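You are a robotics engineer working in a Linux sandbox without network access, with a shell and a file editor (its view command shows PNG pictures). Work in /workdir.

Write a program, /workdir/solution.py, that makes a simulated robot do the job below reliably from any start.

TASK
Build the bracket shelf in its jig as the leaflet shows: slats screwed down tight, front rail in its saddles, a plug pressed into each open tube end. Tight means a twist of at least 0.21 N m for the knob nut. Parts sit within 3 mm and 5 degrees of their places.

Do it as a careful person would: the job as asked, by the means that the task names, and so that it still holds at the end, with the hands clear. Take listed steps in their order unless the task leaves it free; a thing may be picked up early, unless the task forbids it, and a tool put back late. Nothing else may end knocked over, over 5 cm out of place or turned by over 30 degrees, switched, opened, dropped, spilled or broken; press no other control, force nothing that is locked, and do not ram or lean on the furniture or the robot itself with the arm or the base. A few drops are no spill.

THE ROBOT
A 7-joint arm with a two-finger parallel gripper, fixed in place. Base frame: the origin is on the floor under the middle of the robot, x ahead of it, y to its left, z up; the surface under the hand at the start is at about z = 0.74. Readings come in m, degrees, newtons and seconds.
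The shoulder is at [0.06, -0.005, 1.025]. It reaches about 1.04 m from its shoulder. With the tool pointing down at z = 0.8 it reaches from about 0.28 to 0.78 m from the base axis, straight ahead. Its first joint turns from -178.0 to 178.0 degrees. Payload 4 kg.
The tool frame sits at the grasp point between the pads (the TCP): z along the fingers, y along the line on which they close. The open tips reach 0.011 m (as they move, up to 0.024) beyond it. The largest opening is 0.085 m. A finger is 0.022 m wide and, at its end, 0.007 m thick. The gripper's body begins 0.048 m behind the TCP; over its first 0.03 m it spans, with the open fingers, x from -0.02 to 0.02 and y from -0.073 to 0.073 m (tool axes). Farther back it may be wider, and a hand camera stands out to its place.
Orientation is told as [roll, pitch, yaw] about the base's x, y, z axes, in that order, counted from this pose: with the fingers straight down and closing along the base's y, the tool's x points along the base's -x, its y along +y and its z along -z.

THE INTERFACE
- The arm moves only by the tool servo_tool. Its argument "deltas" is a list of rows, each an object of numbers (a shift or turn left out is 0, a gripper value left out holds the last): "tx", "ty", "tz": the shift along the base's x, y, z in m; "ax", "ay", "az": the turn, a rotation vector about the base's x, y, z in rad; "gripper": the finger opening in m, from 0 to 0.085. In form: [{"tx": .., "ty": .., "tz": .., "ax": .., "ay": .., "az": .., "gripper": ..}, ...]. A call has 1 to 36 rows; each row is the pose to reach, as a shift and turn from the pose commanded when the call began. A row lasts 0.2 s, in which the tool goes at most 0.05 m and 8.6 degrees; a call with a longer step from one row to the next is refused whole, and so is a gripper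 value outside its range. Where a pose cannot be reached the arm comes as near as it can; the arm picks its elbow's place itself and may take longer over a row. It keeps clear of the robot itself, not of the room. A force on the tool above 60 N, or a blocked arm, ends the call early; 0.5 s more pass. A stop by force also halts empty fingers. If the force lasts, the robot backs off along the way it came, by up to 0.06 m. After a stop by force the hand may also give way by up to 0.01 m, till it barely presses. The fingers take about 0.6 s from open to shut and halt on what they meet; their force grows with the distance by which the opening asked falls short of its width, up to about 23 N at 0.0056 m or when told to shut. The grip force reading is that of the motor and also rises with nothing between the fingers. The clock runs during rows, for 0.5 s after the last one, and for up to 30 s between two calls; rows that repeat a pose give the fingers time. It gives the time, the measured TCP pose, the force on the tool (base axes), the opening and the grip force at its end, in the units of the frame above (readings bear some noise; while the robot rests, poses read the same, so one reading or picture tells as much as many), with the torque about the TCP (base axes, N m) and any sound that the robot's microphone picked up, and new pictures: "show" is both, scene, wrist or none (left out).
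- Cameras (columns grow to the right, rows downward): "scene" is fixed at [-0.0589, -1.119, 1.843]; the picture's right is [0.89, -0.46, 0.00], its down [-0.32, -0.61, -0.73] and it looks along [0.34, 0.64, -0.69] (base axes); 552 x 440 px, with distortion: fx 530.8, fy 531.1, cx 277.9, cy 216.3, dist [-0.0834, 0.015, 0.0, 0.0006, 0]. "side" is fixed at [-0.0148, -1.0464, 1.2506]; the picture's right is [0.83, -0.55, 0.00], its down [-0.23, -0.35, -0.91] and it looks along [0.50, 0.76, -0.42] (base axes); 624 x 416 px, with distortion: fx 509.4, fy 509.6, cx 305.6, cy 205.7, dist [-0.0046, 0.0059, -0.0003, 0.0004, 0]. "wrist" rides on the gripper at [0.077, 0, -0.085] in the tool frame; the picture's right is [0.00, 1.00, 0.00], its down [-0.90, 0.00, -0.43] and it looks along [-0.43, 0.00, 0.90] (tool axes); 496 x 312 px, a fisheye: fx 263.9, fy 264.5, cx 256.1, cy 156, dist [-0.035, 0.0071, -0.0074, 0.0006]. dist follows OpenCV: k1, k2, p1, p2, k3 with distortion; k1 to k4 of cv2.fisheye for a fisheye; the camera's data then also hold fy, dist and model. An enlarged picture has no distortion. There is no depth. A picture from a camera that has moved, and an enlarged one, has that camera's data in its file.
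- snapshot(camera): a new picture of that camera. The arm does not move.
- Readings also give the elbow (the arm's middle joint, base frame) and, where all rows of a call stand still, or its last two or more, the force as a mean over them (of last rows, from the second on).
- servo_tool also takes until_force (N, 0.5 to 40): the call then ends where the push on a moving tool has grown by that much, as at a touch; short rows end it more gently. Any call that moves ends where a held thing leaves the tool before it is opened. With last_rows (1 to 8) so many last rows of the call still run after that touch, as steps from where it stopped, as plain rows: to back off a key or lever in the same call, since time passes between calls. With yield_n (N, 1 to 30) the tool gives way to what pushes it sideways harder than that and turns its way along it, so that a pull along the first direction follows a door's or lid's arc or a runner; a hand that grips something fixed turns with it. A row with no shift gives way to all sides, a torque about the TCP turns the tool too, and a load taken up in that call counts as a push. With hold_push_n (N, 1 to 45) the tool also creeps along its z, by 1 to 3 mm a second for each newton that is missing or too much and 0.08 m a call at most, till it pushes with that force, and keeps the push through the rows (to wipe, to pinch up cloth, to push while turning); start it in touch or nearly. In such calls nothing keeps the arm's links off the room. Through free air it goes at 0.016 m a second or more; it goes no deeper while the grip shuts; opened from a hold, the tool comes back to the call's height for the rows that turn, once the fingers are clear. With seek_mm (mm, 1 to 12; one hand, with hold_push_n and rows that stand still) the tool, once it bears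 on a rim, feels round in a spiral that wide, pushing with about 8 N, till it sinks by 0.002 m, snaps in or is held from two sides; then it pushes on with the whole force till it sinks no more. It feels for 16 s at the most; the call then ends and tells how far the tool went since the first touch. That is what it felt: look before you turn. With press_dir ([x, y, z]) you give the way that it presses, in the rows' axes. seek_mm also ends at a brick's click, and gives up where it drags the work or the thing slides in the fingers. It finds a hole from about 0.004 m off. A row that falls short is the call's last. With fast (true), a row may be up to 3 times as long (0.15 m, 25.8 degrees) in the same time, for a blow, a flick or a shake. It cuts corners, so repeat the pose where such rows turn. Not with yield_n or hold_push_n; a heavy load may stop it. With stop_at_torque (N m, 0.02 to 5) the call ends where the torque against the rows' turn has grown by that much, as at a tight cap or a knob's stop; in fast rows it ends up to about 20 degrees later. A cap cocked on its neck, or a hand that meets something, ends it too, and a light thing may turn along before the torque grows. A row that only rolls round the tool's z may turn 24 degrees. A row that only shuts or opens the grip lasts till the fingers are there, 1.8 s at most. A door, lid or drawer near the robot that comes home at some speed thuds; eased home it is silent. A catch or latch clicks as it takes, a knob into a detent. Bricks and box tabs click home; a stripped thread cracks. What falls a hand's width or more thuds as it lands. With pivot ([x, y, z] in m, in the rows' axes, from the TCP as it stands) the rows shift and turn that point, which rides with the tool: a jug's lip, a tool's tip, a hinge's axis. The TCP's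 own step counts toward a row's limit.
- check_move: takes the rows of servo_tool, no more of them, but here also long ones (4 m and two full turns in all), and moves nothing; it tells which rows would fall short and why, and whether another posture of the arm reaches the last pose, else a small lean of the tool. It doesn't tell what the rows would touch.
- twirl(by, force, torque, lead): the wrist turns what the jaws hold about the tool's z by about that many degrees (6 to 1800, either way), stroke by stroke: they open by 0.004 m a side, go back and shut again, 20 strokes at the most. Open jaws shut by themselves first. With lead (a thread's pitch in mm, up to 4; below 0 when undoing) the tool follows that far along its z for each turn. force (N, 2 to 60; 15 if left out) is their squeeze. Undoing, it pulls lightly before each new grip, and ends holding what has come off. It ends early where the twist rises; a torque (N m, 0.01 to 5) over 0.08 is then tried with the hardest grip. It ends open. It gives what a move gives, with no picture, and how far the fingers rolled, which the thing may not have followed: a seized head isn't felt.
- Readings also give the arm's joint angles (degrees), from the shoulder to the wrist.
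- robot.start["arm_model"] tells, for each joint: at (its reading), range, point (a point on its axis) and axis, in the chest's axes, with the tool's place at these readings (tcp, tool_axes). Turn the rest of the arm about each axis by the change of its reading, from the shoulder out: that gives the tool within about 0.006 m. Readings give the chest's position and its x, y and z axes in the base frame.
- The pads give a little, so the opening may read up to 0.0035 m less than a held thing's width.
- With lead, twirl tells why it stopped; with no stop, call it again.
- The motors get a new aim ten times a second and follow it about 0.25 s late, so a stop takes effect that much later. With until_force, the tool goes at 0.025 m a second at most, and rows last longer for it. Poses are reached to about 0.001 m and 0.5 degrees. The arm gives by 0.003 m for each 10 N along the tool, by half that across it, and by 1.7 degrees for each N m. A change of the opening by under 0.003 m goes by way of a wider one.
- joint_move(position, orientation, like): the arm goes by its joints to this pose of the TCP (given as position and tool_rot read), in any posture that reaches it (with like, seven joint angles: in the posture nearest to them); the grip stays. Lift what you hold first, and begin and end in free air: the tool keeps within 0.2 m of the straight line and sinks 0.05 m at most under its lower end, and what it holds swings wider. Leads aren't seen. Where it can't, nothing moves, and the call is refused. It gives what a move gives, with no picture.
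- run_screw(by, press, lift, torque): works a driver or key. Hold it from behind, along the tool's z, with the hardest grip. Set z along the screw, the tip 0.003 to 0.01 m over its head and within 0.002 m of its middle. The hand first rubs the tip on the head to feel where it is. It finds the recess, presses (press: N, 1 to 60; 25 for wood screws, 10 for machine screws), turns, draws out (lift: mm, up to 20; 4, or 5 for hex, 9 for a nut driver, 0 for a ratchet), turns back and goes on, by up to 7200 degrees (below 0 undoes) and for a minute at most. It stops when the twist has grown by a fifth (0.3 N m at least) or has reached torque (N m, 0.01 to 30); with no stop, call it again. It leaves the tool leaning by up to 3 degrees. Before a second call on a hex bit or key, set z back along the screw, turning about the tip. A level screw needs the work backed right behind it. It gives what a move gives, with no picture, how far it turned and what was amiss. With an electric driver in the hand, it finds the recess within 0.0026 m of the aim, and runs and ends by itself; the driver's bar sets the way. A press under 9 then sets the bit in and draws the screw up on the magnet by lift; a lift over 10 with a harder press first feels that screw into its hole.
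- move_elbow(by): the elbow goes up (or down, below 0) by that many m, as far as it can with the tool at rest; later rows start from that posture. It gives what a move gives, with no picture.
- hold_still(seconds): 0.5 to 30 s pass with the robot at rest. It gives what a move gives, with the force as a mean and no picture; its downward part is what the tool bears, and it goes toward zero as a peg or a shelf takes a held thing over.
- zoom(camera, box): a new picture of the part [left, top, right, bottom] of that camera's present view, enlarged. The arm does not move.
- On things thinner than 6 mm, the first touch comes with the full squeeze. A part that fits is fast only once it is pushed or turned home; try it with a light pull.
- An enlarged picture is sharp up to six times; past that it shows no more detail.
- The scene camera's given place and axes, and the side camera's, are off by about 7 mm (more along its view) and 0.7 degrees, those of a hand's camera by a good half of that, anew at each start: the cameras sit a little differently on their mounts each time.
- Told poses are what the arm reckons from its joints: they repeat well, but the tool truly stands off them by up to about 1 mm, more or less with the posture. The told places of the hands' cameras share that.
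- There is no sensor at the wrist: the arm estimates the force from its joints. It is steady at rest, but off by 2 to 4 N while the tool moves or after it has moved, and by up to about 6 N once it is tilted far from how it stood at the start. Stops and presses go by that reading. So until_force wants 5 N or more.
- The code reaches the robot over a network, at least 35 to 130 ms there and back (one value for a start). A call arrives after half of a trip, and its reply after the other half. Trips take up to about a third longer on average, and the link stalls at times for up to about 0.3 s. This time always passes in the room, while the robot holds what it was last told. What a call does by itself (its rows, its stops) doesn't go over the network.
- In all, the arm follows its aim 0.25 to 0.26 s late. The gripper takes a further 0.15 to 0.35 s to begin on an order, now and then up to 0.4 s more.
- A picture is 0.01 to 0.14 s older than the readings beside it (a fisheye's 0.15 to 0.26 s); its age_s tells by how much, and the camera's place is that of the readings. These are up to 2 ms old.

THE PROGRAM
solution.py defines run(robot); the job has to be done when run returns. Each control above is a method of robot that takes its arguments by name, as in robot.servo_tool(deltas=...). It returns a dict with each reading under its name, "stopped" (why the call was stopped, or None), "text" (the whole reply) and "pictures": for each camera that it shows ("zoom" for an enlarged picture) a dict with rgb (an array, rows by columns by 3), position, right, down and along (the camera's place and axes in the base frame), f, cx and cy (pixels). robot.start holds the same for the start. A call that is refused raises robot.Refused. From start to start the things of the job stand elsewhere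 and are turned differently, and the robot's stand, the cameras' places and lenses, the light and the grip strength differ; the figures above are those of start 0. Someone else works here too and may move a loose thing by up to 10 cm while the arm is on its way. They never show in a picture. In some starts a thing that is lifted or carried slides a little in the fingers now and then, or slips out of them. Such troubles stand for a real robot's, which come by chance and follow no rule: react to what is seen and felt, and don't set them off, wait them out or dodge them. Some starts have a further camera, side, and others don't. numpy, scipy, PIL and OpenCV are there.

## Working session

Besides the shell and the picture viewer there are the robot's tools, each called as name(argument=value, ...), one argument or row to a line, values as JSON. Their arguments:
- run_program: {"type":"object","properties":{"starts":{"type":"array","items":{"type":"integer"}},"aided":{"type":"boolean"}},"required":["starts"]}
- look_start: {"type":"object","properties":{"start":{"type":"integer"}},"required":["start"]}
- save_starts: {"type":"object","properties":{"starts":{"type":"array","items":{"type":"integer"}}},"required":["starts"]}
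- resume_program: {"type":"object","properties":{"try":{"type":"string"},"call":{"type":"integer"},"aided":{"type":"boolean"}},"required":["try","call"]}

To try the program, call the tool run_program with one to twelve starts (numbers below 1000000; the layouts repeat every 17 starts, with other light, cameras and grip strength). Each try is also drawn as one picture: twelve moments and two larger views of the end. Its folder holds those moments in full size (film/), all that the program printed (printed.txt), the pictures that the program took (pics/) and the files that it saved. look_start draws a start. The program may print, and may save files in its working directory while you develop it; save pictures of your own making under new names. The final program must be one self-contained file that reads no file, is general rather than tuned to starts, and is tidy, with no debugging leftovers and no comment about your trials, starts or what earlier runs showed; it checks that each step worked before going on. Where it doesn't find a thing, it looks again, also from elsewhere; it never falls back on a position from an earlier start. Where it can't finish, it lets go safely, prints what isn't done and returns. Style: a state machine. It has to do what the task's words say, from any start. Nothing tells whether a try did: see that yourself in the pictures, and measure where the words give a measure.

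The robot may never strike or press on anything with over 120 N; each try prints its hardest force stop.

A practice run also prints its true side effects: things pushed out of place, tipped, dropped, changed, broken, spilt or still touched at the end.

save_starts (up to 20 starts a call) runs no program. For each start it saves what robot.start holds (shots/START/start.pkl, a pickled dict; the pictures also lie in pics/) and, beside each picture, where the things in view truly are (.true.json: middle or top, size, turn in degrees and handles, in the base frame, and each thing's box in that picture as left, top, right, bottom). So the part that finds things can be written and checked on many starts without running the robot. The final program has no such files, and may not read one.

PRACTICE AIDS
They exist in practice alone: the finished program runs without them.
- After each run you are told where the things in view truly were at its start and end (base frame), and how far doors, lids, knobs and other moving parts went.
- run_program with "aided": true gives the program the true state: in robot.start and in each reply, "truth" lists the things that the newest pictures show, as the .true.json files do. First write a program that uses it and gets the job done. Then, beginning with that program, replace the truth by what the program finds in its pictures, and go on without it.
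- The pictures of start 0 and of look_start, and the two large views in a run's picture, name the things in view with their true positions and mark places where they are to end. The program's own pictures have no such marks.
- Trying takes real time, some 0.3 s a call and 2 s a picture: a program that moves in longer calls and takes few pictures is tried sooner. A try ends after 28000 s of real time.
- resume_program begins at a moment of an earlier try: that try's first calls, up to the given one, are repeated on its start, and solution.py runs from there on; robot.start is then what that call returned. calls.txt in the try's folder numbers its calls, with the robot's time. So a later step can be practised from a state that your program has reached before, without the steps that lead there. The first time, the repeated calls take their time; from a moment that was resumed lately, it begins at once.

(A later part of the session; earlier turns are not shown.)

```bash
cd /workdir && sed -n 836,960p solution.py && sed -n 1150,1200p solution.py
```

```text
    def opening(self):
        return self.reading["gripper_width"]

    def load(self, swell=0.0):
        """Balls that fill what is held; each is as large as a share of its distance from the fingers."""
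        points = apply(inv(self.grasp), self.held.shape.points(0.025)) if self.held else np.zeros((0, 3))
        return np.c_[points, swell * norm(points, axis=1)]

    def balls(self, opening=None):
        """The balls that fill the hand and what it holds."""
        return np.vstack([hand_balls(self.opening if opening is None else opening), self.load()])

    def call(self, control, **arguments):
        try:
            reply = getattr(self.robot, control)(**arguments)
        except self.robot.Refused as refusal:
            raise Refusal(f"{control} was refused: {refusal}") from None
        if "position" in reply:
            self.reading = reply
        self.heard += " ".join(line for line in reply["text"].splitlines() if line.startswith("heard"))
        if self.held and (self.opening < 0.008 or "left the tool" in (reply.get("stopped") or "")):
            name, self.held, self.aim = self.held.kind.name, None, self.tool
            raise Setback(f"the {name} slipped out of the fingers")
        return reply

    def follow(self, poses, **options):
        """Sends poses as rows; tells whether the tool went all the way."""
        opening = options.pop("opening", None)
        for first in range(0, len(poses), 36):
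            part = poses[first:first + 36]
            rows = [dict(zip(("tx", "ty", "tz", "ax", "ay", "az"),
                             np.r_[tool[:3, 3] - self.aim[:3, 3], rotation_between(self.aim, tool)].tolist()))
                    for tool in part]
            if opening is not None:
                rows = [dict(row, gripper=float(opening)) for row in rows]
            reply = self.call("servo_tool", deltas=rows, **options)
            if reply["stopped"] or "short" in reply["text"]:
                self.aim = self.tool
                return False
            self.aim = part[-1]
        return True

    def line(self, goal, step=0.025, rest=0):
        """Goes straight to a pose through free air."""
        if not self.follow(between(self.aim, goal, step, 6) + [goal] * rest):
            raise Setback(f"a move ended early: {self.reading['stopped'] or 'out of reach'}")

    def settle(self, goal):
        """Goes to a pose and takes out what the arm falls short of it."""
        self.line(goal, step=0.01, rest=1)
        distance, angle = apart(self.tool, goal)
        if distance > MM or angle > 0.4:
            self.aim = self.tool
            self.line(goal, rest=1)

    def feel(self, goal, force, step=0.005):
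        """Goes straight towards a pose until it meets that force; tells whether it did."""
        return not self.follow(between(self.aim, goal, step, 3), until_force=force)

    def short_of(self, goal, way):
        """How far the tool stands before a pose, along a direction."""
        return (goal[:3, 3] - self.tool[:3, 3]) @ way

    def open_to(self, opening):
        self.shut = opening == 0
        self.follow([self.aim], opening=opening)

    def swing(self, tool, joints):
        """Goes by the joints to a pose and posture."""
        angles = Rotation.from_matrix((tool @ LEVEL_READING)[:3, :3]).as_euler("xyz", degrees=True)
        reply = self.call("joint_move", position=tool[:3, 3].tolist(), orientation=angles.tolist(), like=joints.tolist())
        self.aim = self.tool if reply["stopped"] else tool
        if reply["stopped"]:
            raise Setback(f"a journey ended early: {reply['stopped']}")

    def travel(self, goal, joints, things, risk, swell):
        """Goes around the things to a pose and posture, with room for a long load to pivot; tells whether there was a way."""
        sway = self.load(swell) if self.held and not self.held.kind.small else ()
        for refusals in range(4):
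            routes = self.planner.routes(self.joints, joints, self.balls(), things, sway, risk if self.held else None)
            route = next(itertools.islice(routes, refusals, None), None)
            if route is None:
                break
            legs = [leg for start, end in zip([self.joints, *route], route) for leg in self.planner.legs(start, end)]
            with contextlib.suppress(Refusal):
                for leg in legs:
                    self.swing(goal if leg is legs[-1] else self.planner.kinematics.forward(leg)[0][0], leg)
                return True
        return False

    def look(self, points=None):
        """A view from the hand: enlarged to take in some points, or else the whole picture."""
        self.follow([self.aim])
        if points is None:
            picture = self.call("snapshot", camera="wrist")["pictures"]["wrist"]
        else:
            whole = View(self.lens, self.tool @ MOUNT @ self.mount_error)
            pixels, size = whole.pixels(np.asarray(points)), np.array(whole.rgb.shape[1::-1])
            half = np.minimum(max(np.ptp(pixels, axis=0).max() / 2 + 8, 42), size / 2 - 1)
            middle = np.clip((pixels.min(axis=0) + pixels.max(axis=0)) / 2, half, size - half)
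            box = np.r_[middle - half, middle + half].round().astype(int).tolist()
            picture = self.call("zoom", camera="wrist", box=box)["pictures"]["zoom"]
        camera = camera_place(picture)
        self.camera_offsets.append(camera[:3, 3] - (self.tool @ MOUNT)[:3, 3])
        camera = pose(-np.median(self.camera_offsets, axis=0)) @ camera
        self.aim = camera @ inv(MOUNT)
        return View(picture, camera @ self.mount_error, Thing(hand_shape(self.opening + 2 * MM), self.aim))


def camera_place(picture):
    axes = np.array([picture["right"], picture["down"], picture["along"]]).T
    return pose(picture["position"], Rotation.from_matrix(axes).as_matrix())


def viewpoint(target, distance, yaw, lean=0.0):
    """The tool's pose that has the camera look at a point (in target's frame) from above, its top towards yaw."""
    return target @ turn("z", yaw) @ turn("y", lean) @ shift(z=distance) @ turn("z", -90) @ DOWN @ inv(MOUNT)


# ---------------------------------------------------------------- the bench and what lies on it

TABLE = shift(z=0.74)


def blue(tint):
        balls, things = self.arm.balls(), self.solids()
        back = -tool[:3, 2]
        ways = [UP, back, back * (1, 1, 0) + 0.05 * UP] + [frame[:3, 0] + 0.1 * UP for frame in spun(self.jig.place, 8)]
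        options = []
        for way in ways:
            line = [pose(length * way / norm(way)) @ tool for length in np.arange(0, 0.25, 0.01)]
            gaps = self.planner.hand_gap(line, balls, things)
            options += [(gaps[end] - gaps[0] - 0.001 * end, line[:end + 1:2]) for end in (4, 8, 12, 18, 24)
                        if gaps[:end].min() > min(gaps[0] - MM, 0.008)]
        return [line for gain, line in sorted(options, key=lambda option: -option[0]) if gain > 0]

    def withdraw(self):
        """Takes the hand straight out into the open, if it is not there."""
        arm = self.arm
        for line in self.ways_out(arm.aim):
            if self.planner.can_follow(arm.joints, line, arm.balls(), self.solids()):
                return arm.line(line[-1], step=0.015)

    def get_to(self, tools):
        """Takes the tool to the first of some poses, in a posture from which it can follow the rest; tells whether there was a way."""
        arm, things = self.arm, self.things()

        def posture(poses):
            return self.planner.posture(poses, arm.joints, arm.balls(), things)[1]

        joints = posture(tools)
        if joints is None or arm.travel(tools[0], joints, things, self.risk, self.SWELLS[0]):
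            return joints is not None
        self.withdraw()
        entries = ((line[-1], posture([*line[::-1], *tools])) for line in [*self.ways_out(tools[0]), tools[:1]])
        reachable = itertools.islice((pair for pair in entries if pair[1] is not None), 3)
        for swell, (entry, joints) in itertools.product(self.SWELLS, reachable):
            if arm.travel(entry, joints, things, self.risk, swell):
                arm.line(tools[0], step=0.015)
                return True
        return False

    def go(self, tools):
        if not self.get_to(tools):
            raise Setback("there is no free way for the arm")

    def look_from(self, tools, points=None):
        """A view from the handiest of some poses, or None if none can be reached."""
        gaps = self.planner.hand_gap(tools, self.arm.balls(), self.things())
        costs = np.array([self.cost([tool]) if gap > 0.025 else np.inf for tool, gap in zip(tools, gaps)])
        costs += [(slant(tool) / 15) ** 2 for tool in tools]
        for index in np.argsort(costs)[:2]:
            if np.isfinite(costs[index]) and self.get_to([tools[index]]):
                return self.arm.look(points)
        return None
```

```bash
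cd /workdir && cat runs/058_start90/calls.txt | awk '{printf "%s:%s:%s ", $1,int($2),substr($4,1,2)} NR%25==0{print ""}' | sed -n '10,56p' | cut -c1-330; cat dev/rp.py; ls runs/058_start90/pics | head -5; ls runs/058_start90/pics | wc -l
```

```text
226:374:se 227:375:se 228:376:se 229:377:se 230:378:se 231:379:se 232:379:zo 233:380:se 234:384:jo 235:387:jo 236:387:se 237:387:zo 238:388:se 239:390:se 240:392:se 241:393:se 242:400:jo 243:404:jo 244:406:jo 245:407:se 246:410:se 247:411:se 248:412:se 249:414:se 250:416:jo 
251:417:jo 252:418:se 253:418:zo 254:419:se 255:421:se 256:423:se 257:424:se 258:442:jo 259:446:jo 260:448:jo 261:451:jo 262:456:jo 263:460:jo 264:462:jo 265:467:se 266:469:jo 267:470:jo 268:474:jo 269:475:jo 270:476:jo 271:480:jo 272:483:jo 273:484:jo 274:487:jo 275:488:jo 
276:492:jo 277:493:jo 278:495:jo 279:496:jo 280:500:jo 281:501:jo 282:505:jo 283:506:jo 284:508:jo 285:512:jo 286:514:jo 287:518:jo 288:520:jo 289:523:jo 290:524:jo 291:528:jo 292:529:jo 293:534:jo 294:535:jo 295:536:jo 296:538:jo 297:541:jo 298:543:jo 299:546:jo 300:547:jo 
301:550:se 302:553:jo 303:554:se 304:556:se 305:558:se 306:559:se 307:561:se 308:562:se 309:562:zo 310:563:se 311:569:jo 312:572:jo 313:574:jo 314:576:jo 315:577:se 316:578:se 317:578:sn 318:581:jo 319:584:jo 320:585:se 321:585:sn 322:587:jo 323:588:se 324:588:sn 325:590:jo 
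326:591:se 327:591:sn 328:593:jo 329:594:se 330:594:sn 331:597:jo 332:598:se 333:598:sn 334:601:jo 335:602:se 336:602:sn 337:604:jo 338:604:se 339:604:sn 340:607:jo 341:608:se 342:608:sn 343:611:jo 344:611:se 345:611:sn 346:614:jo 347:614:se 348:614:sn 349:616:jo 350:620:jo 
351:625:jo 352:626:jo 353:627:se 354:627:sn 355:631:jo 356:631:se 357:631:sn 358:635:jo 359:638:jo 360:641:jo 361:644:jo 362:644:se 363:644:sn 364:648:jo 365:649:se 366:649:sn 367:654:se 368:657:jo 369:660:jo 370:663:jo 371:666:jo 372:666:se 373:666:zo 374:667:se 375:669:se 
376:671:se 377:673:se 378:681:jo 379:684:jo 380:691:jo 381:692:jo 382:696:jo 383:697:jo 384:700:se 385:705:jo 386:707:jo 387:710:jo 388:713:jo 389:714:jo 390:720:jo 391:721:jo 392:724:jo 393:727:jo 394:728:jo 395:732:jo 396:734:jo 397:736:jo 398:739:jo 399:741:jo 400:747:jo 
401:748:jo 402:749:jo 403:752:jo 404:754:jo 405:758:jo 406:759:jo 407:764:jo 408:766:jo 409:768:jo 410:770:jo 411:771:jo 412:776:jo 413:777:jo 414:779:jo 415:781:jo 416:782:jo 417:787:jo 418:788:jo 419:790:se 420:793:jo 421:795:se 422:797:se 423:798:se 424:799:se 425:800:se 
426:801:se 427:801:zo 428:804:jo 429:806:jo 430:807:se 431:807:zo 432:809:jo 433:811:jo 434:812:se 435:812:zo 436:816:jo 437:820:jo 438:820:se 439:820:zo 440:822:se 441:825:jo 442:828:jo 443:831:jo 444:834:jo 445:834:se 446:834:sn 447:837:jo 448:840:jo 449:843:jo 450:845:jo 
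451:846:se 452:846:sn 453:848:jo 454:849:se 455:849:sn 456:854:jo 457:855:se 458:855:sn 459:857:jo 460:857:se 461:857:sn 462:861:jo 463:861:se 464:861:sn 465:865:jo 466:865:se 467:865:sn 468:867:jo 469:868:se 470:868:sn 471:871:jo 472:872:se 473:872:sn 474:874:jo 475:875:se 
476:875:sn 477:878:jo 478:878:se 479:878:sn 480:880:jo 481:884:jo 482:889:jo 483:890:jo 484:891:se 485:891:sn 486:894:jo 487:895:se 488:895:sn 489:898:jo 490:901:jo 491:904:jo 492:907:jo 493:908:se 494:908:sn 495:912:jo 496:913:se 497:913:sn 498:917:se 499:921:jo 500:924:jo 
501:927:jo 502:931:jo 503:932:se 504:932:zo 505:933:se 506:934:se 507:936:se 508:937:se 509:947:jo 510:949:jo 511:952:jo 512:954:jo 513:958:jo 514:959:jo 515:962:se 516:967:jo 517:968:jo 518:973:jo 519:974:jo 520:979:jo 521:981:jo 522:982:jo 523:988:jo 524:990:jo 525:996:jo 
526:997:jo 527:999:jo 528:1002:jo 529:1003:jo 530:1008:jo 531:1010:jo 532:1011:jo 533:1015:jo 534:1016:jo 535:1020:jo 536:1021:jo 537:1024:jo 538:1025:jo 539:1029:jo 540:1030:jo 541:1035:jo 542:1037:jo 543:1038:jo 544:1041:jo 545:1042:jo 546:1047:jo 547:1048:jo 548:1051:se 549:1054:jo 550:1055:se 
551:1057:se 552:1059:se 553:1060:se 554:1062:se 555:1063:se 556:1063:zo 557:1065:se 558:1067:jo 559:1070:jo 560:1071:se 561:1071:sn 562:1074:jo 563:1077:jo 564:1078:se 565:1078:sn 566:1080:jo 567:1081:se 568:1081:sn 569:1083:jo 570:1084:se 571:1084:sn 572:1086:jo 573:1086:se 574:1087:sn 575:1090:jo 
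576:1091:se 577:1091:sn 578:1094:jo 579:1094:se 580:1095:sn 581:1097:jo 582:1097:se 583:1097:sn 584:1100:jo 585:1101:se 586:1101:sn 587:1103:jo 588:1104:se 589:1104:sn 590:1107:jo 591:1107:se 592:1107:sn 593:1110:jo 594:1114:jo 595:1118:jo 596:1120:jo 597:1121:se 598:1121:sn 599:1124:jo 600:1125:se 
601:1125:sn 602:1128:jo 603:1131:jo 604:1134:jo 605:1137:jo 606:1138:se 607:1138:sn 608:1142:jo 609:1143:se 610:1143:sn 611:1148:se 612:1151:jo 613:1154:jo 614:1157:jo 615:1160:jo 616:1160:se 617:1160:zo 618:1161:se 619:1163:se 620:1165:se 621:1167:se 622:1172:se 623:1175:jo 624:1177:jo 625:1182:jo 
626:1184:jo 627:1189:jo 628:1190:jo 629:1192:jo 630:1195:jo 631:1199:jo 632:1201:jo 633:1206:jo 634:1207:jo 635:1210:jo 636:1214:jo 637:1216:jo 638:1222:jo 639:1223:jo 640:1224:jo 641:1226:jo 642:1229:jo 643:1229:jo 644:1233:jo 645:1235:jo 646:1238:jo 647:1239:jo 648:1242:jo 649:1243:jo 650:1248:jo 
651:1249:jo 652:1250:jo 653:1255:jo 654:1257:jo 655:1262:jo 656:1263:jo 657:1266:se 658:1269:jo 659:1271:se 660:1273:se 661:1274:se 662:1275:se 663:1277:se 664:1278:se 665:1278:zo 666:1281:jo 667:1283:jo 668:1284:se 669:1284:zo 670:1286:jo 671:1288:jo 672:1289:se 673:1289:zo 674:1293:jo 675:1297:jo 
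676:1297:se 677:1297:zo 678:1299:se 679:1302:jo 680:1305:jo 681:1308:jo 682:1311:jo 683:1311:se 684:1311:sn 685:1314:jo 686:1317:jo 687:1319:jo 688:1322:jo 689:1323:se 690:1323:sn 691:1325:jo 692:1326:se 693:1326:sn 694:1331:jo 695:1331:se 696:1331:sn 697:1333:jo 698:1334:se 699:1334:sn 700:1337:jo 
701:1338:se 702:1338:sn 703:1341:jo 704:1342:se 705:1342:sn 706:1344:jo 707:1345:se 708:1345:sn 709:1348:jo 710:1348:se 711:1348:sn 712:1351:jo 713:1352:se 714:1352:sn 715:1354:jo 716:1355:se 717:1355:sn 718:1357:jo 719:1361:jo 720:1365:jo 721:1367:jo 722:1368:se 723:1368:sn 724:1371:jo 725:1372:se 
726:1372:sn 727:1375:jo 728:1378:jo 729:1381:jo 730:1384:jo 731:1385:se 732:1385:sn 733:1389:jo 734:1390:se 735:1390:sn 736:1395:se 737:1396:jo 738:1400:jo 739:1403:jo 740:1406:jo 741:1410:jo 742:1411:jo 743:1412:se 744:1412:zo 745:1413:se 746:1415:se 747:1416:se 748:1418:se 749:1427:jo 750:1429:jo 
751:1431:jo 752:1433:jo 753:1434:jo 754:1441:se 755:1444:jo 756:1445:jo 757:1449:jo 758:1450:jo 759:1452:jo 760:1458:jo 761:1459:jo 762:1460:jo 763:1462:jo 764:1465:jo 765:1467:jo 766:1471:jo 767:1474:jo 768:1477:jo 769:1478:jo 770:1481:jo 771:1484:jo 772:1488:jo 773:1490:jo 774:1492:jo 775:1496:jo 
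776:1497:jo 777:1501:jo 778:1502:jo 779:1504:jo 780:1509:jo 781:1510:jo 782:1515:jo 783:1516:jo 784:1519:jo 785:1523:jo 786:1524:jo 787:1526:jo 788:1531:jo 789:1532:jo 790:1536:se 791:1540:jo 792:1542:jo 793:1543:se 794:1546:se 795:1547:se 796:1548:se 797:1550:se 798:1551:se 799:1551:zo 800:1552:se 
801:1555:jo 802:1558:jo 803:1558:se 804:1559:sn 805:1562:jo 806:1565:jo 807:1566:se 808:1566:sn 809:1568:jo 810:1569:se 811:1569:sn 812:1571:jo 813:1572:se 814:1572:sn 815:1574:jo 816:1574:se 817:1574:sn 818:1578:jo 819:1578:se 820:1579:sn 821:1582:jo 822:1583:se 823:1583:sn 824:1585:jo 825:1585:se 
826:1585:sn 827:1588:jo 828:1589:se 829:1589:sn 830:1592:jo 831:1592:se 832:1592:sn 833:1595:jo 834:1595:se 835:1595:sn 836:1597:jo 837:1601:jo 838:1606:jo 839:1607:jo 840:1608:se 841:1608:sn 842:1611:jo 843:1612:se 844:1612:sn 845:1615:jo 846:1618:jo 847:1621:jo 848:1624:jo 849:1625:se 850:1625:sn 
851:1629:jo 852:1630:se 853:1630:sn 854:1635:se 855:1638:jo 856:1641:jo 857:1644:jo 858:1647:jo 859:1647:se 860:1647:zo 861:1648:se 862:1650:se 863:1652:se 864:1653:se 865:1658:se 866:1661:jo 867:1663:jo 868:1666:jo 869:1667:jo 870:1674:jo 871:1677:jo 872:1679:jo 873:1684:jo 874:1686:jo 875:1692:jo 
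876:1693:jo 877:1695:jo 878:1699:jo 879:1701:jo 880:1704:jo 881:1705:jo 882:1707:jo 883:1711:jo 884:1713:jo 885:1719:jo 886:1720:jo 887:1722:jo 888:1725:jo 889:1727:jo 890:1732:jo 891:1734:jo 892:1735:jo 893:1738:jo 894:1740:jo 895:1746:jo 896:1747:jo 897:1749:se 898:1754:jo 899:1756:jo 900:1757:se 
901:1759:se 902:1761:se 903:1762:se 904:1764:se 905:1765:se 906:1765:zo 907:1766:se 908:1769:jo 909:1772:jo 910:1772:se 911:1773:sn 912:1776:jo 913:1779:jo 914:1780:se 915:1780:sn 916:1783:jo 917:1783:se 918:1783:sn 919:1786:jo 920:1786:se 921:1786:sn 922:1788:jo 923:1789:se 924:1789:sn 925:1792:jo 
926:1793:se 927:1793:sn 928:1796:jo 929:1797:se 930:1797:sn 931:1799:jo 932:1800:se 933:1800:sn 934:1803:jo 935:1803:se 936:1803:sn 937:1806:jo 938:1807:se 939:1807:sn 940:1809:jo 941:1810:se 942:1810:sn 943:1812:jo 944:1816:jo 945:1820:jo 946:1822:jo 947:1823:se 948:1823:sn 949:1826:jo 950:1827:se 
951:1827:sn 952:1830:jo 953:1833:jo 954:1836:jo 955:1839:jo 956:1840:se 957:1840:sn 958:1844:jo 959:1845:se 960:1845:sn 961:1849:se 962:1850:jo 963:1854:jo 964:1857:jo 965:1861:jo 966:1864:jo 967:1866:jo 968:1867:se 969:1867:zo 970:1867:se 971:1870:se 972:1871:se 973:1873:se 974:1880:jo 975:1882:jo 
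976:1885:jo 977:1889:se 978:1892:jo 979:1893:jo 980:1896:jo 981:1898:jo 982:1903:jo 983:1906:jo 984:1907:jo 985:1910:jo 986:1911:jo 987:1912:jo 988:1917:jo 989:1918:jo 990:1920:jo 991:1922:jo 992:1924:jo 993:1927:jo 994:1929:jo 995:1931:jo 996:1932:jo 997:1936:jo 998:1937:jo 999:1941:jo 1000:1942:jo 
1001:1945:jo 1002:1946:jo 1003:1948:jo 1004:1950:jo 1005:1956:jo 1006:1958:jo 1007:1960:jo 1008:1964:jo 1009:1966:jo 1010:1971:jo 1011:1972:jo 1012:1974:jo 1013:1976:se 1014:1979:jo 1015:1981:se 1016:1983:se 1017:1984:se 1018:1986:se 1019:1988:se 1020:1988:se 1021:1988:zo 1022:1992:jo 1023:1993:se 1024:1993:zo 1025:1997:jo 
1026:2001:jo 1027:2002:se 1028:2002:zo 1029:2005:jo 1030:2008:jo 1031:2009:se 1032:2009:zo 1033:2011:se 1034:2012:jo 1035:2016:jo 1036:2018:jo 1037:2018:se 1038:2018:sn 1039:2021:jo 1040:2024:jo 1041:2026:jo 1042:2029:jo 1043:2030:se 1044:2030:sn 1045:2032:jo 1046:2033:se 1047:2033:sn 1048:2036:jo 1049:2038:jo 1050:2039:se 
1051:2039:sn 1052:2041:jo 1053:2042:se 1054:2042:sn 1055:2045:jo 1056:2046:se 1057:2046:sn 1058:2049:jo 1059:2050:se 1060:2050:sn 1061:2052:jo 1062:2053:se 1063:2053:sn 1064:2055:jo 1065:2056:se 1066:2056:sn 1067:2059:jo 1068:2060:se 1069:2060:sn 1070:2062:jo 1071:2063:se 1072:2063:sn 1073:2064:jo 1074:2069:jo 1075:2073:jo 
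1076:2074:jo 1077:2075:se 1078:2075:sn 1079:2079:jo 1080:2080:se 1081:2080:sn 1082:2083:jo 1083:2086:jo 1084:2089:jo 1085:2092:jo 1086:2093:se 1087:2093:sn 1088:2097:jo 1089:2097:se 1090:2097:sn 1091:2102:se 1092:2105:jo 1093:2108:jo 1094:2111:jo 1095:2114:jo 1096:2115:se 1097:2115:zo 1098:2116:se 1099:2118:se 1100:2119:se 
1101:2121:se 1102:2132:jo 1103:2134:jo 1104:2137:jo 1105:2145:jo 1106:2148:jo 1107:2151:se 1108:2155:jo 1109:2157:jo 1110:2159:jo 1111:2161:jo 1112:2162:jo 1113:2166:jo 1114:2168:jo 1115:2169:jo 1116:2172:jo 1117:2173:jo 1118:2177:jo 1119:2179:jo 1120:2180:jo 1121:2184:jo 1122:2185:jo 1123:2190:jo 1124:2191:jo 1125:2193:jo 
1126:2196:jo 1127:2198:jo 1128:2203:jo 1129:2204:jo 1130:2206:jo 1131:2210:jo 1132:2211:jo 1133:2216:jo 1134:2218:jo 1135:2220:jo 1136:2224:jo 1137:2225:jo 1138:2230:jo 1139:2231:jo 1140:2234:se 1141:2237:jo 1142:2238:se 1143:2240:se 1144:2242:se 1145:2244:se 1146:2246:se 1147:2246:se 1148:2247:zo 1149:2249:jo 1150:2251:jo 
1151:2252:se 1152:2252:zo 1153:2256:jo 1154:2256:se 1155:2256:zo 1156:2260:jo 1157:2264:jo 1158:2265:se 1159:2265:zo 1160:2267:se 1161:2270:jo 1162:2272:jo 1163:2275:jo 1164:2278:jo 1165:2279:se 1166:2279:sn 1167:2282:jo 1168:2284:jo 1169:2287:jo 1170:2291:jo 1171:2291:se 1172:2291:sn 1173:2294:jo 1174:2295:se 1175:2295:sn 
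1176:2299:jo 1177:2300:se 1178:2300:sn 1179:2302:jo 1180:2303:se 1181:2303:sn 1182:2306:jo 1183:2307:se 1184:2307:sn 1185:2310:jo 1186:2311:se 1187:2311:sn 1188:2313:jo 1189:2314:se 1190:2314:sn 1191:2316:jo 1192:2317:se 1193:2317:sn 1194:2320:jo 1195:2321:se 1196:2321:sn 1197:2323:jo 1198:2324:se 1199:2324:sn 1200:2326:jo 
1201:2330:jo 1202:2334:jo 1203:2336:jo 1204:2337:se 1205:2337:sn 1206:2340:jo 1207:2341:se 1208:2341:sn 1209:2344:jo 1210:2347:jo 1211:2350:jo 1212:2353:jo 1213:2354:se 1214:2354:sn 1215:2358:jo 1216:2359:se 1217:2359:sn 1218:2363:se 1219:2365:jo 1220:2368:jo 1221:2371:jo 1222:2375:jo 1223:2378:jo 1224:2379:jo 1225:2380:se 
1226:2380:zo 1227:2381:se 1228:2383:se 1229:2385:se 1230:2387:se 1231:2394:jo 1232:2396:jo 1233:2401:jo 1234:2402:jo 1235:2406:se 1236:2409:jo 1237:2411:jo 1238:2413:jo 1239:2415:jo 1240:2419:jo 1241:2420:jo 1242:2423:jo 1243:2424:jo 1244:2428:jo 1245:2430:jo 1246:2436:jo 1247:2438:se 1248:2439:se 1249:2439:zo 1250:2441:se 
1251:2443:jo 1252:2447:jo 1253:2450:jo 1254:2451:se 1255:2451:sn 1256:2454:jo 1257:2457:jo 1258:2457:se 1259:2457:sn 1260:2459:jo 1261:2460:se 1262:2460:sn 1263:2462:jo 1264:2463:se 1265:2463:sn 1266:2465:jo 1267:2465:se 1268:2465:sn 1269:2469:jo 1270:2470:se 1271:2470:sn 1272:2473:jo 1273:2473:se 1274:2473:sn 1275:2475:jo 
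1276:2476:se 1277:2476:sn 1278:2479:jo 1279:2480:se 1280:2480:sn 1281:2482:jo 1282:2483:se 1283:2483:sn 1284:2486:jo 1285:2487:se 1286:2487:sn 1287:2488:jo 1288:2493:jo 1289:2497:jo 1290:2498:jo 1291:2499:se 1292:2499:sn 1293:2503:jo 1294:2504:se 1295:2504:sn 1296:2507:jo 1297:2510:jo 1298:2513:jo 1299:2516:jo 1300:2517:se 
1301:2517:sn 1302:2521:jo 1303:2521:se 1304:2521:sn 1305:2530:jo 1306:2530:se 1307:2530:zo 1308:2532:jo 1309:2536:jo 1310:2540:jo 1311:2542:jo 1312:2542:se 1313:2542:zo 1314:2544:jo 1315:2548:jo 1316:2549:jo 1317:2550:se 1318:2550:zo 1319:2566:se 1320:2569:jo 1321:2571:jo 1322:2574:jo 1323:2577:jo 1324:2577:se 1325:2577:zo 
1326:2578:se 1327:2580:se 1328:2582:se 1329:2583:se 1330:2590:jo 1331:2593:jo 1332:2595:jo 1333:2596:jo 1334:2598:se 1335:2600:se 1336:2601:se 1337:2603:se 1338:2606:jo 1339:2607:jo 1340:2608:se 1341:2608:zo 1342:2613:jo 1343:2617:jo 1344:2618:se 1345:2618:zo 1346:2620:jo 1347:2623:jo 1348:2626:jo 1349:2629:jo 1350:2632:jo 
1351:2634:jo 1352:2634:se 1353:2634:zo 1354:2651:se 
import os
SRC=os.environ.get('SRC','src')
exec(open('/workdir/dev/lib.py').read().replace('/workdir/src/',f'/workdir/{SRC}/').replace('/tmp/_lib.py',f'/tmp/_lib{os.getpid()}.py'))
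from pl import pics
class Replay:
    def __init__(s,run):
        s.run=run; s.calls,s.P,s.F=pics(run); s.d={p[0]:f for p,f in zip(s.P,s.F)}
        k=int(run.split('start')[1]); f=f'/tmp/cal_{run}.pkl'
        class R: start=globals()['start'](k%17)
        s.job=job=Job(R); s.arm,s.bench,s.finder=job.arm,job.bench,job.finder
        if not os.path.exists(f):
            s.finder.spot_jig(s.picture(1)); V=[s.view(c,0.085) for c,_,kind in s.P[1:10] if kind=='snapshot']
            s.finder.calibrate(V); s.finder.find_leaflet(V); s.finder.find_laid_out(V)
            pickle.dump((s.bench.jig.place,s.arm.mount_error,s.finder.wood,[(t.place) for t in s.bench.fixtures[3:5]],[(p.kind.name,p.place) for p in s.bench.parts]),open(f,'wb'))
        J,s.arm.mount_error,s.finder.wood,fx,parts=pickle.load(open(f,'rb')); s.bench.place_jig(J); s.J=J
        K={k.name:k for k in LAID_OUT}; s.bench.parts=[Part(K[n],p) for n,p in parts]
        s.bench.fixtures=s.bench.fixtures[:3]+[Thing(LEAFLET,fx[0]),Thing(LEAFLET_STAND,fx[1])]+[Thing(PEDESTAL,p.place) for p in s.bench.loose(PLUGS)]
    def picture(s,c):
        p=json.load(open(s.d[c][:-3]+'json')); p['rgb']=cv2.imread(s.d[c])[...,::-1].copy(); return p
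    def view(s,c,opening):
        p=s.picture(c); cam=camera_place(p); s.arm.aim=cam@inv(MOUNT)
        return View(p,cam@s.arm.mount_error,Thing(hand_shape(opening+0.002),s.arm.aim))
    def built(s,n):
        s.bench.parts=[]
        for st in s.job.steps[:n]:
            st.part=Part(st.kind,st.seat); st.part.loose=False; st.done=True; s.bench.parts.append(st.part)
        return s.job.steps[min(n,14)]
000_scene.json
000_scene.png
000_side.json
000_side.png
000_wrist.json
420
```

View /workdir/runs/058_start90/film.png

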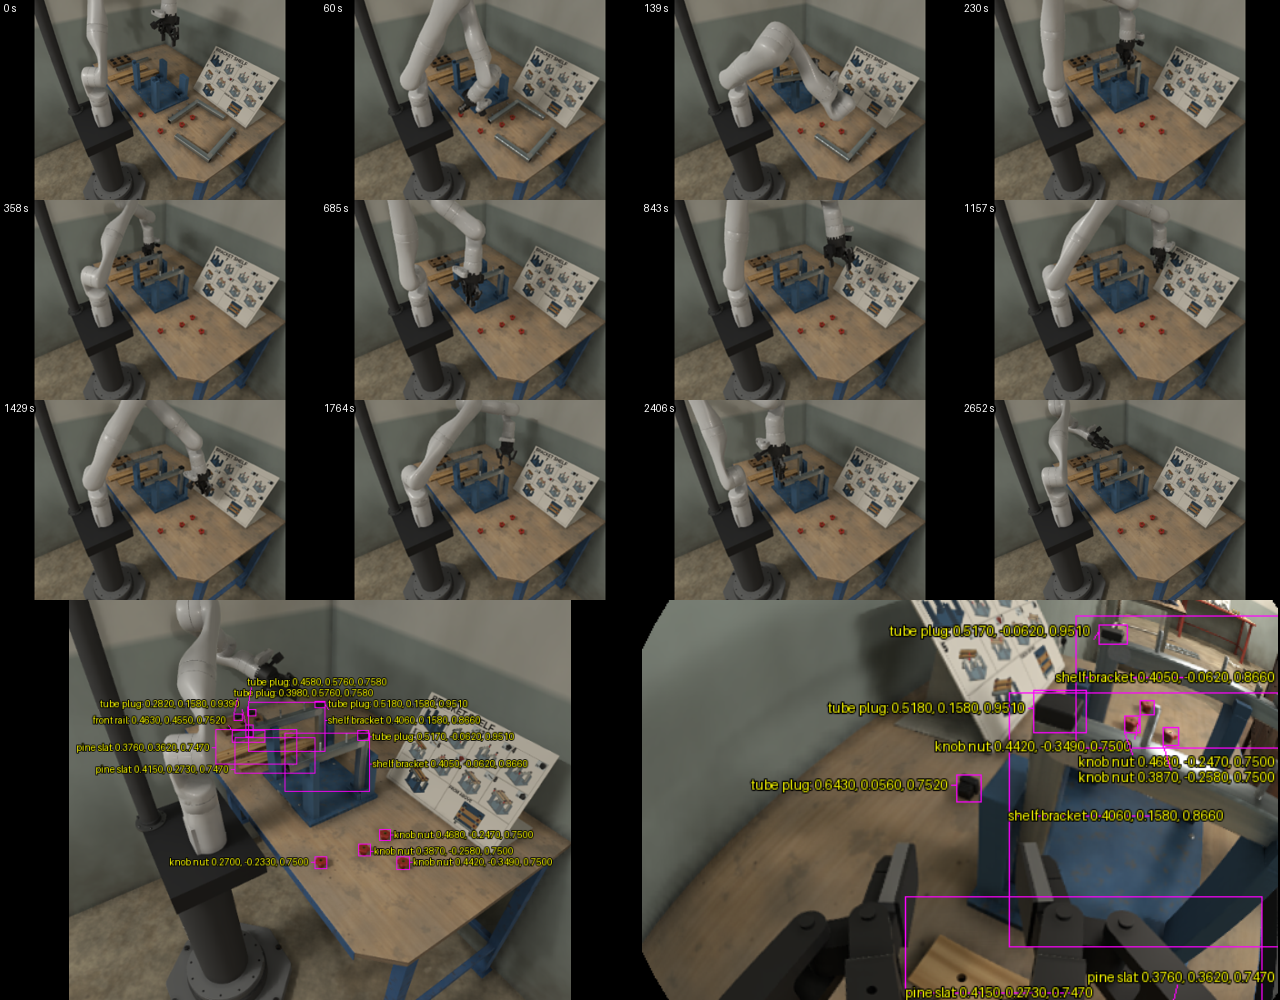

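```bash
cd /workdir && cat src/i_machine.py
```

```text
# ---------------------------------------------------------------- the state machine

State = enum.Enum("State", "ORIENT PREPARE CHOOSE FETCH REARRANGE FIT SECURE CHECK RECOVER SEARCH INSPECT FINISH END")


class Job:
    """Each state is a method that gives the next state; a setback leads to RECOVER."""

    TRIES = 10      # for each step

    def __init__(self, robot):
        self.arm = Arm(robot)
        self.bench = Bench(self.arm)
        self.finder = Finder(self.bench)
        self.hand = Hand(self.finder)
        self.steps = leaflet(self.hand)
        self.step, self.oriented = self.steps[0], False

    def run(self, state=State.ORIENT):
        while state is not State.END:
            try:
                state = getattr(self, state.name.lower())()
            except Setback as setback:
                print(f"{self.step.name}: {setback}")
                state = self.try_again(State.RECOVER if self.oriented else State.ORIENT)

    def try_again(self, state):
        self.step.tries += 1
        return state if self.step.tries < self.TRIES else State.FINISH

    def orient(self):
        """Finds the jig and everything on the bench; each new try looks from elsewhere."""
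        arm, tries = self.arm, self.step.tries
        cameras = sorted(arm.robot.start["pictures"])
        camera = cameras[tries % len(cameras)]
        if tries:
            arm.line(shift(y=0.12 * (-1) ** tries) @ arm.aim)
        self.finder.spot_jig(arm.call("snapshot", camera=camera)["pictures"][camera])
        self.finder.survey()
        self.oriented = True
        return State.SEARCH if any(map(self.bench.missing, LAID_OUT)) else State.PREPARE

    def prepare(self):
        """Moves the small parts that the rest of the shelf would hang over."""
        bench, hand = self.bench, self.hand
        shelf = [Thing(step.kind.shape, step.seat) for step in self.steps if not step.done and not step.kind.small]
        for part in bench.loose(KNOBS) + bench.loose(PLUGS):
            above = part.middle + np.arange(0, 0.25, 0.01)[:, None] * UP
            if any(thing.distance(above).min() < 0.06 and thing.middle[2] > part.middle[2] + 0.05 for thing in shelf):
                if hand.pick(part, HANDY[part.kind]):
                    hand.put_down(*shelf)
                else:
                    hand.make_way(part, *shelf)
        return State.CHOOSE

    def choose(self):
        """Takes the first step that is not done, and a part for it."""
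        self.step = step = next((step for step in self.steps if not step.done), self.steps[-1])
        if step.done:
            return State.INSPECT
        parts = self.bench.loose(step.kind)
        if not parts:
            raise Setback(f"no {step.kind.name} is in sight")
        step.part = min(parts, key=lambda part: (not step.at_seat(part.place), step.preference(part)))
        step.caught &= step.at_seat(step.part.place)
        return State.SECURE if step.caught else State.FETCH

    def fetch(self):
        return State.FIT if self.step.fetch() else State.REARRANGE

    def rearrange(self):
        """Makes way for a part that cannot be taken as it lies."""
        if not self.hand.make_way(self.step.part):
            raise Setback(f"the {self.step.kind.name} cannot be reached")
        return self.try_again(State.CHOOSE)

    def fit(self):
        self.step.fit()
        return State.SECURE

    def secure(self):
        self.step.secure()
        return State.CHECK

    def check(self):
        step = self.step
        if not step.check():
            raise Setback(f"the {step.kind.name} is not seen at its place")
        step.done, step.part.loose = True, False
        return State.CHOOSE

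    def recover(self):
        self.free_hand()
        return State.SEARCH

    def search(self):
        """Brings what is known of the bench up to date."""
        base = self.step.base
        if base and base.done:
            base.secure()
            if not base.check():
                base.reopen()
        self.finder.search()
        return State.PREPARE

    def inspect(self):
        """Looks whether the rail, which nothing holds down, has stayed in its saddles."""
        if not self.step.base.check():
            raise Setback("the rail has left its saddles")
        return State.FINISH

    def finish(self):
        """Leaves the hand empty and clear of the work, and says what is not done."""
        arm = self.arm
        with contextlib.suppress(Setback):
            if self.oriented:
                self.free_hand()
        with contextlib.suppress(Setback):
            if arm.held:
                arm.feel(raised(arm.aim, -0.4), 6)
                self.hand.release()
        for step in self.steps:
            if not step.done:
                print(f"not done: {step.name}")
        return State.END

    def free_hand(self):
        arm = self.arm
        self.hand.clear(self.step.away(arm.tool @ inv(arm.grasp)) if arm.held else UP)


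def run(robot):
    Job(robot).run()
```

```bash
cd /workdir && cat dev/quick.py | head -60; cat runs/057*/solution.py | tail -40; cat runs/057*/printed.txt | cut -c1-260 | head -30; cat runs/056*/printed.txt | cut -c1-260 | head -20; grep -n "class PlugStep" -A75 src/h_steps.py | head -130
```

```text
import sys; ARGS=sys.argv[1:]; sys.argv=sys.argv[:1]
exec(open('/workdir/dev/fake.py').read())
_tr=Arm.travel
def tr(s,goal,joints,things,risk,swell):
    if joints[1]<-12 or abs(joints[0])>100: print('  posture',joints.round().tolist(),s.robot.job.step.name,inspect.stack()[3].function)
    r=_tr(s,goal,joints,things,None,swell)
    if not r: print('  no route',s.robot.job.step.name,inspect.stack()[3].function)
    return r
Arm.travel=tr
for k in map(int,ARGS):
    t0=time.time(); R,job=make(k); job.run(); print('layout',k,'sim',round(R.t),'cpu',round(time.time()-t0),'hits',[w[:2] for w in R.worst if 'push_home' not in w[2]][:4],flush=True)
            if arm.held:
                arm.feel(raised(arm.aim, -0.4), 6)
                self.hand.release()
        for step in self.steps:
            if not step.done:
                print(f"not done: {step.name}")
        return State.END

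    def free_hand(self):
        arm = self.arm
        self.hand.clear(self.step.away(arm.tool @ inv(arm.grasp)) if arm.held else UP)


def run(robot):
    Job(robot).run()


MODEL={'at': [10.63, 12.55, 32.63, 79.66, -6.73, 89.73, -158.53], 'range': [[-175.0, 175.0], [-126.0, 126.0], [-175.0, 175.0], [2.0, 145.0], [-175.0, 175.0], [-117.0, 117.0], [-175.0, 175.0]], 'point': [[0.06, 0.0, -0.1284], [0.061, -0.0053, 0.0], [0.1071, -0.0031, 0.2054], [0.1543, 0.0112, 0.41], [0.3507, -0.059, 0.4082], [0.4493, -0.0975, 0.4077], [0.4494, -0.0973, 0.2403]], 'axis': [[0.0, 0.0, 1.0], [-0.1845, 0.9828, 0.0], [-0.2135, -0.0401, -0.9761], [0.362, 0.9248, -0.1171], [-0.931, 0.365, 0.0047], [0.365, 0.931, 0.0001], [0.0, -0.0001, 1.0]], 'slides': [False, False, False, False, False, False, False], 'tcp': [0.4494, -0.0973, 0.0982], 'tool_axes': [[-1.0, -0.0012, 0.0], [-0.0012, 1.0, 0.0001], [0.0, 0.0001, -1.0]]}
JT=[0.5195000000000001, 0.04799999999999991, 0.0]
def run(robot):
    r=robot.hold_still(seconds=0.5)
    robot.start=dict(r,arm_model=MODEL,pictures={'wrist':None})
    job=Job(robot); arm,b=job.arm,job.bench; b.place_jig(shift(JT[0],JT[1],0.74)@turn('z',JT[2])); K=b.planner.kinematics
    arm.open_to(0.025)
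    st=job.steps[5]; seat=st.seat@PLUG_BY_SIDE.grasps[0][1]
    for dx in (0.037,0.03,0.045):
        hover=seat@pose((dx,0,-0.005)); top=raised(seat,0.1)
        cost,q=b.planner.posture([hover,seat],arm.joints,arm.balls(),b.things()); print('dx',dx,hover[:3,3].round(3),'chosen',None if q is None else q.round())
        P=K.postures(hover); T=K.postures(top)
        for i in range(3,28,2):
            if K.margins(P[i]).min()<3 or K.margins(T[i]).min()<3: continue
            q=K.refine(P[i],hover); own=b.planner.arm_gap(q[None],arm.balls(),b.things())[0]
            try:
                arm.swing(top,K.refine(T[i],top))
            except Refusal as e:
                print(' top',i,str(e)[:200]); continue
            try:
                arm.swing(hover,q); print(' ',i,q.round().tolist(),round(own*1000),'ok',np.abs(arm.joints-q).max().round(1))
            except Refusal as e:
                print(' ',i,q.round().tolist(),round(own*1000),str(e)[22:200])
dx 0.037 [ 0.232 -0.062  0.958] chosen [ 64. -31.  53. 135.  27.  67. 154.]
  3 [56.0, 47.0, 135.0, 135.0, -31.0, 83.0, -86.0] 45 ok 0.3
  5 [64.0, 40.0, 134.0, 135.0, -29.0, 77.0, -96.0] 49 ok 1.8
  7 [73.0, 34.0, 133.0, 135.0, -25.0, 71.0, -106.0] 49 ok 3.9
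  9 [-101.0, -25.0, -53.0, 133.0, -22.0, 65.0, -120.0] 49 ok 0.6
  11 [-85.0, -18.0, -47.0, 133.0, -15.0, 61.0, -133.0] 49 ok 1.4
 top 13 joint_move was refused: it found no way there; nothing moved
 top 15 joint_move was refused: it found no way there; nothing moved
  21 [58.0, -28.0, 52.0, 135.0, 24.0, 65.0, 160.0] 44 ok 0.3
  23 [-107.0, 33.0, -120.0, 133.0, 31.0, 69.0, 151.0] 40 ok 5.0
  25 [-98.0, 41.0, -121.0, 133.0, 35.0, 75.0, 139.0] 34 ok 1.4
  27 [-90.0, 48.0, -124.0, 133.0, 39.0, 82.0, 128.0] 28 ok 2.8
dx 0.03 [ 0.239 -0.062  0.958] chosen [-105.   33. -118.  132.   31.   69.  150.]
  3 [56.0, 47.0, 134.0, 135.0, -32.0, 84.0, -87.0] 49 ok 0.4
  5 [64.0, 41.0, 132.0, 135.0, -30.0, 77.0, -97.0] 55 ok 2.1
  7 [72.0, 34.0, 131.0, 135.0, -26.0, 71.0, -107.0] 55 ok 3.6
  9 [-102.0, -25.0, -55.0, 132.0, -22.0, 65.0, -120.0] 55 ok 0.7
  11 [-87.0, -18.0, -50.0, 132.0, -15.0, 60.0, -133.0] 55 ok 0.9
 top 13 joint_move was refused: it found no way there; nothing moved
 top 15 joint_move was refused: it found no way there; nothing moved
  21 [61.0, -28.0, 54.0, 135.0, 25.0, 65.0, 159.0] 49 ok 1.1
  23 [-105.0, 33.0, -118.0, 132.0, 31.0, 69.0, 150.0] 46 ok 4.5
  25 [-96.0, 41.0, -120.0, 132.0, 36.0, 75.0, 138.0] 40 ok 3.7
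  27 [-89.0, 49.0, -123.0, 132.0, 39.0, 82.0, 128.0] 34 ok 2.8
dx 0.045 [ 0.224 -0.062  0.958] chosen [ 55. -28.  50. 136.  23.  65. 161.]
  3 [56.0, 47.0, 137.0, 136.0, -30.0, 83.0, -85.0] 41 ok 0.6
  5 [64.0, 40.0, 135.0, 136.0, -28.0, 77.0, -94.0] 43 ok 0.4
  7 [-110.0, -32.0, -51.0, 134.0, -26.0, 70.0, -107.0] 43 ok 1.2
  9 [-99.0, -25.0, -50.0, 134.0, -21.0, 65.0, -119.0] 43 ok 1.1
  11 [-83.0, -19.0, -44.0, 134.0, -15.0, 61.0, -132.0] 43 ok 1.1
532.3 [0.5111, -0.3143, 0.9918] [-31.1, 41.6, 119.7] [-14.3, 19.8, 41.7, 123.1, -100.9, 36.7, 87.3] None
t: 532.3
position: [0.5111, -0.3143, 0.9918]
tool_rot: [-31.1, 41.6, 119.7]
ft_force: [-0.1, -0.3, -6.6]
ft_torque: [0.23, 0.06, -0.13]
gripper_width: 0.0252
grip_force: 33.4
joint angles: [-14.3, 19.8, 41.7, 123.1, -100.9, 36.7, 87.3]
elbow: [0.1999, -0.0431, 1.419]
chest position: [-0.0001, 0.0002, 1.0251]
chest axes: [[1.0, 0.0, -0.0001], [0.0, 1.0, 0.0], [0.0001, 0.0, 1.0]]
```

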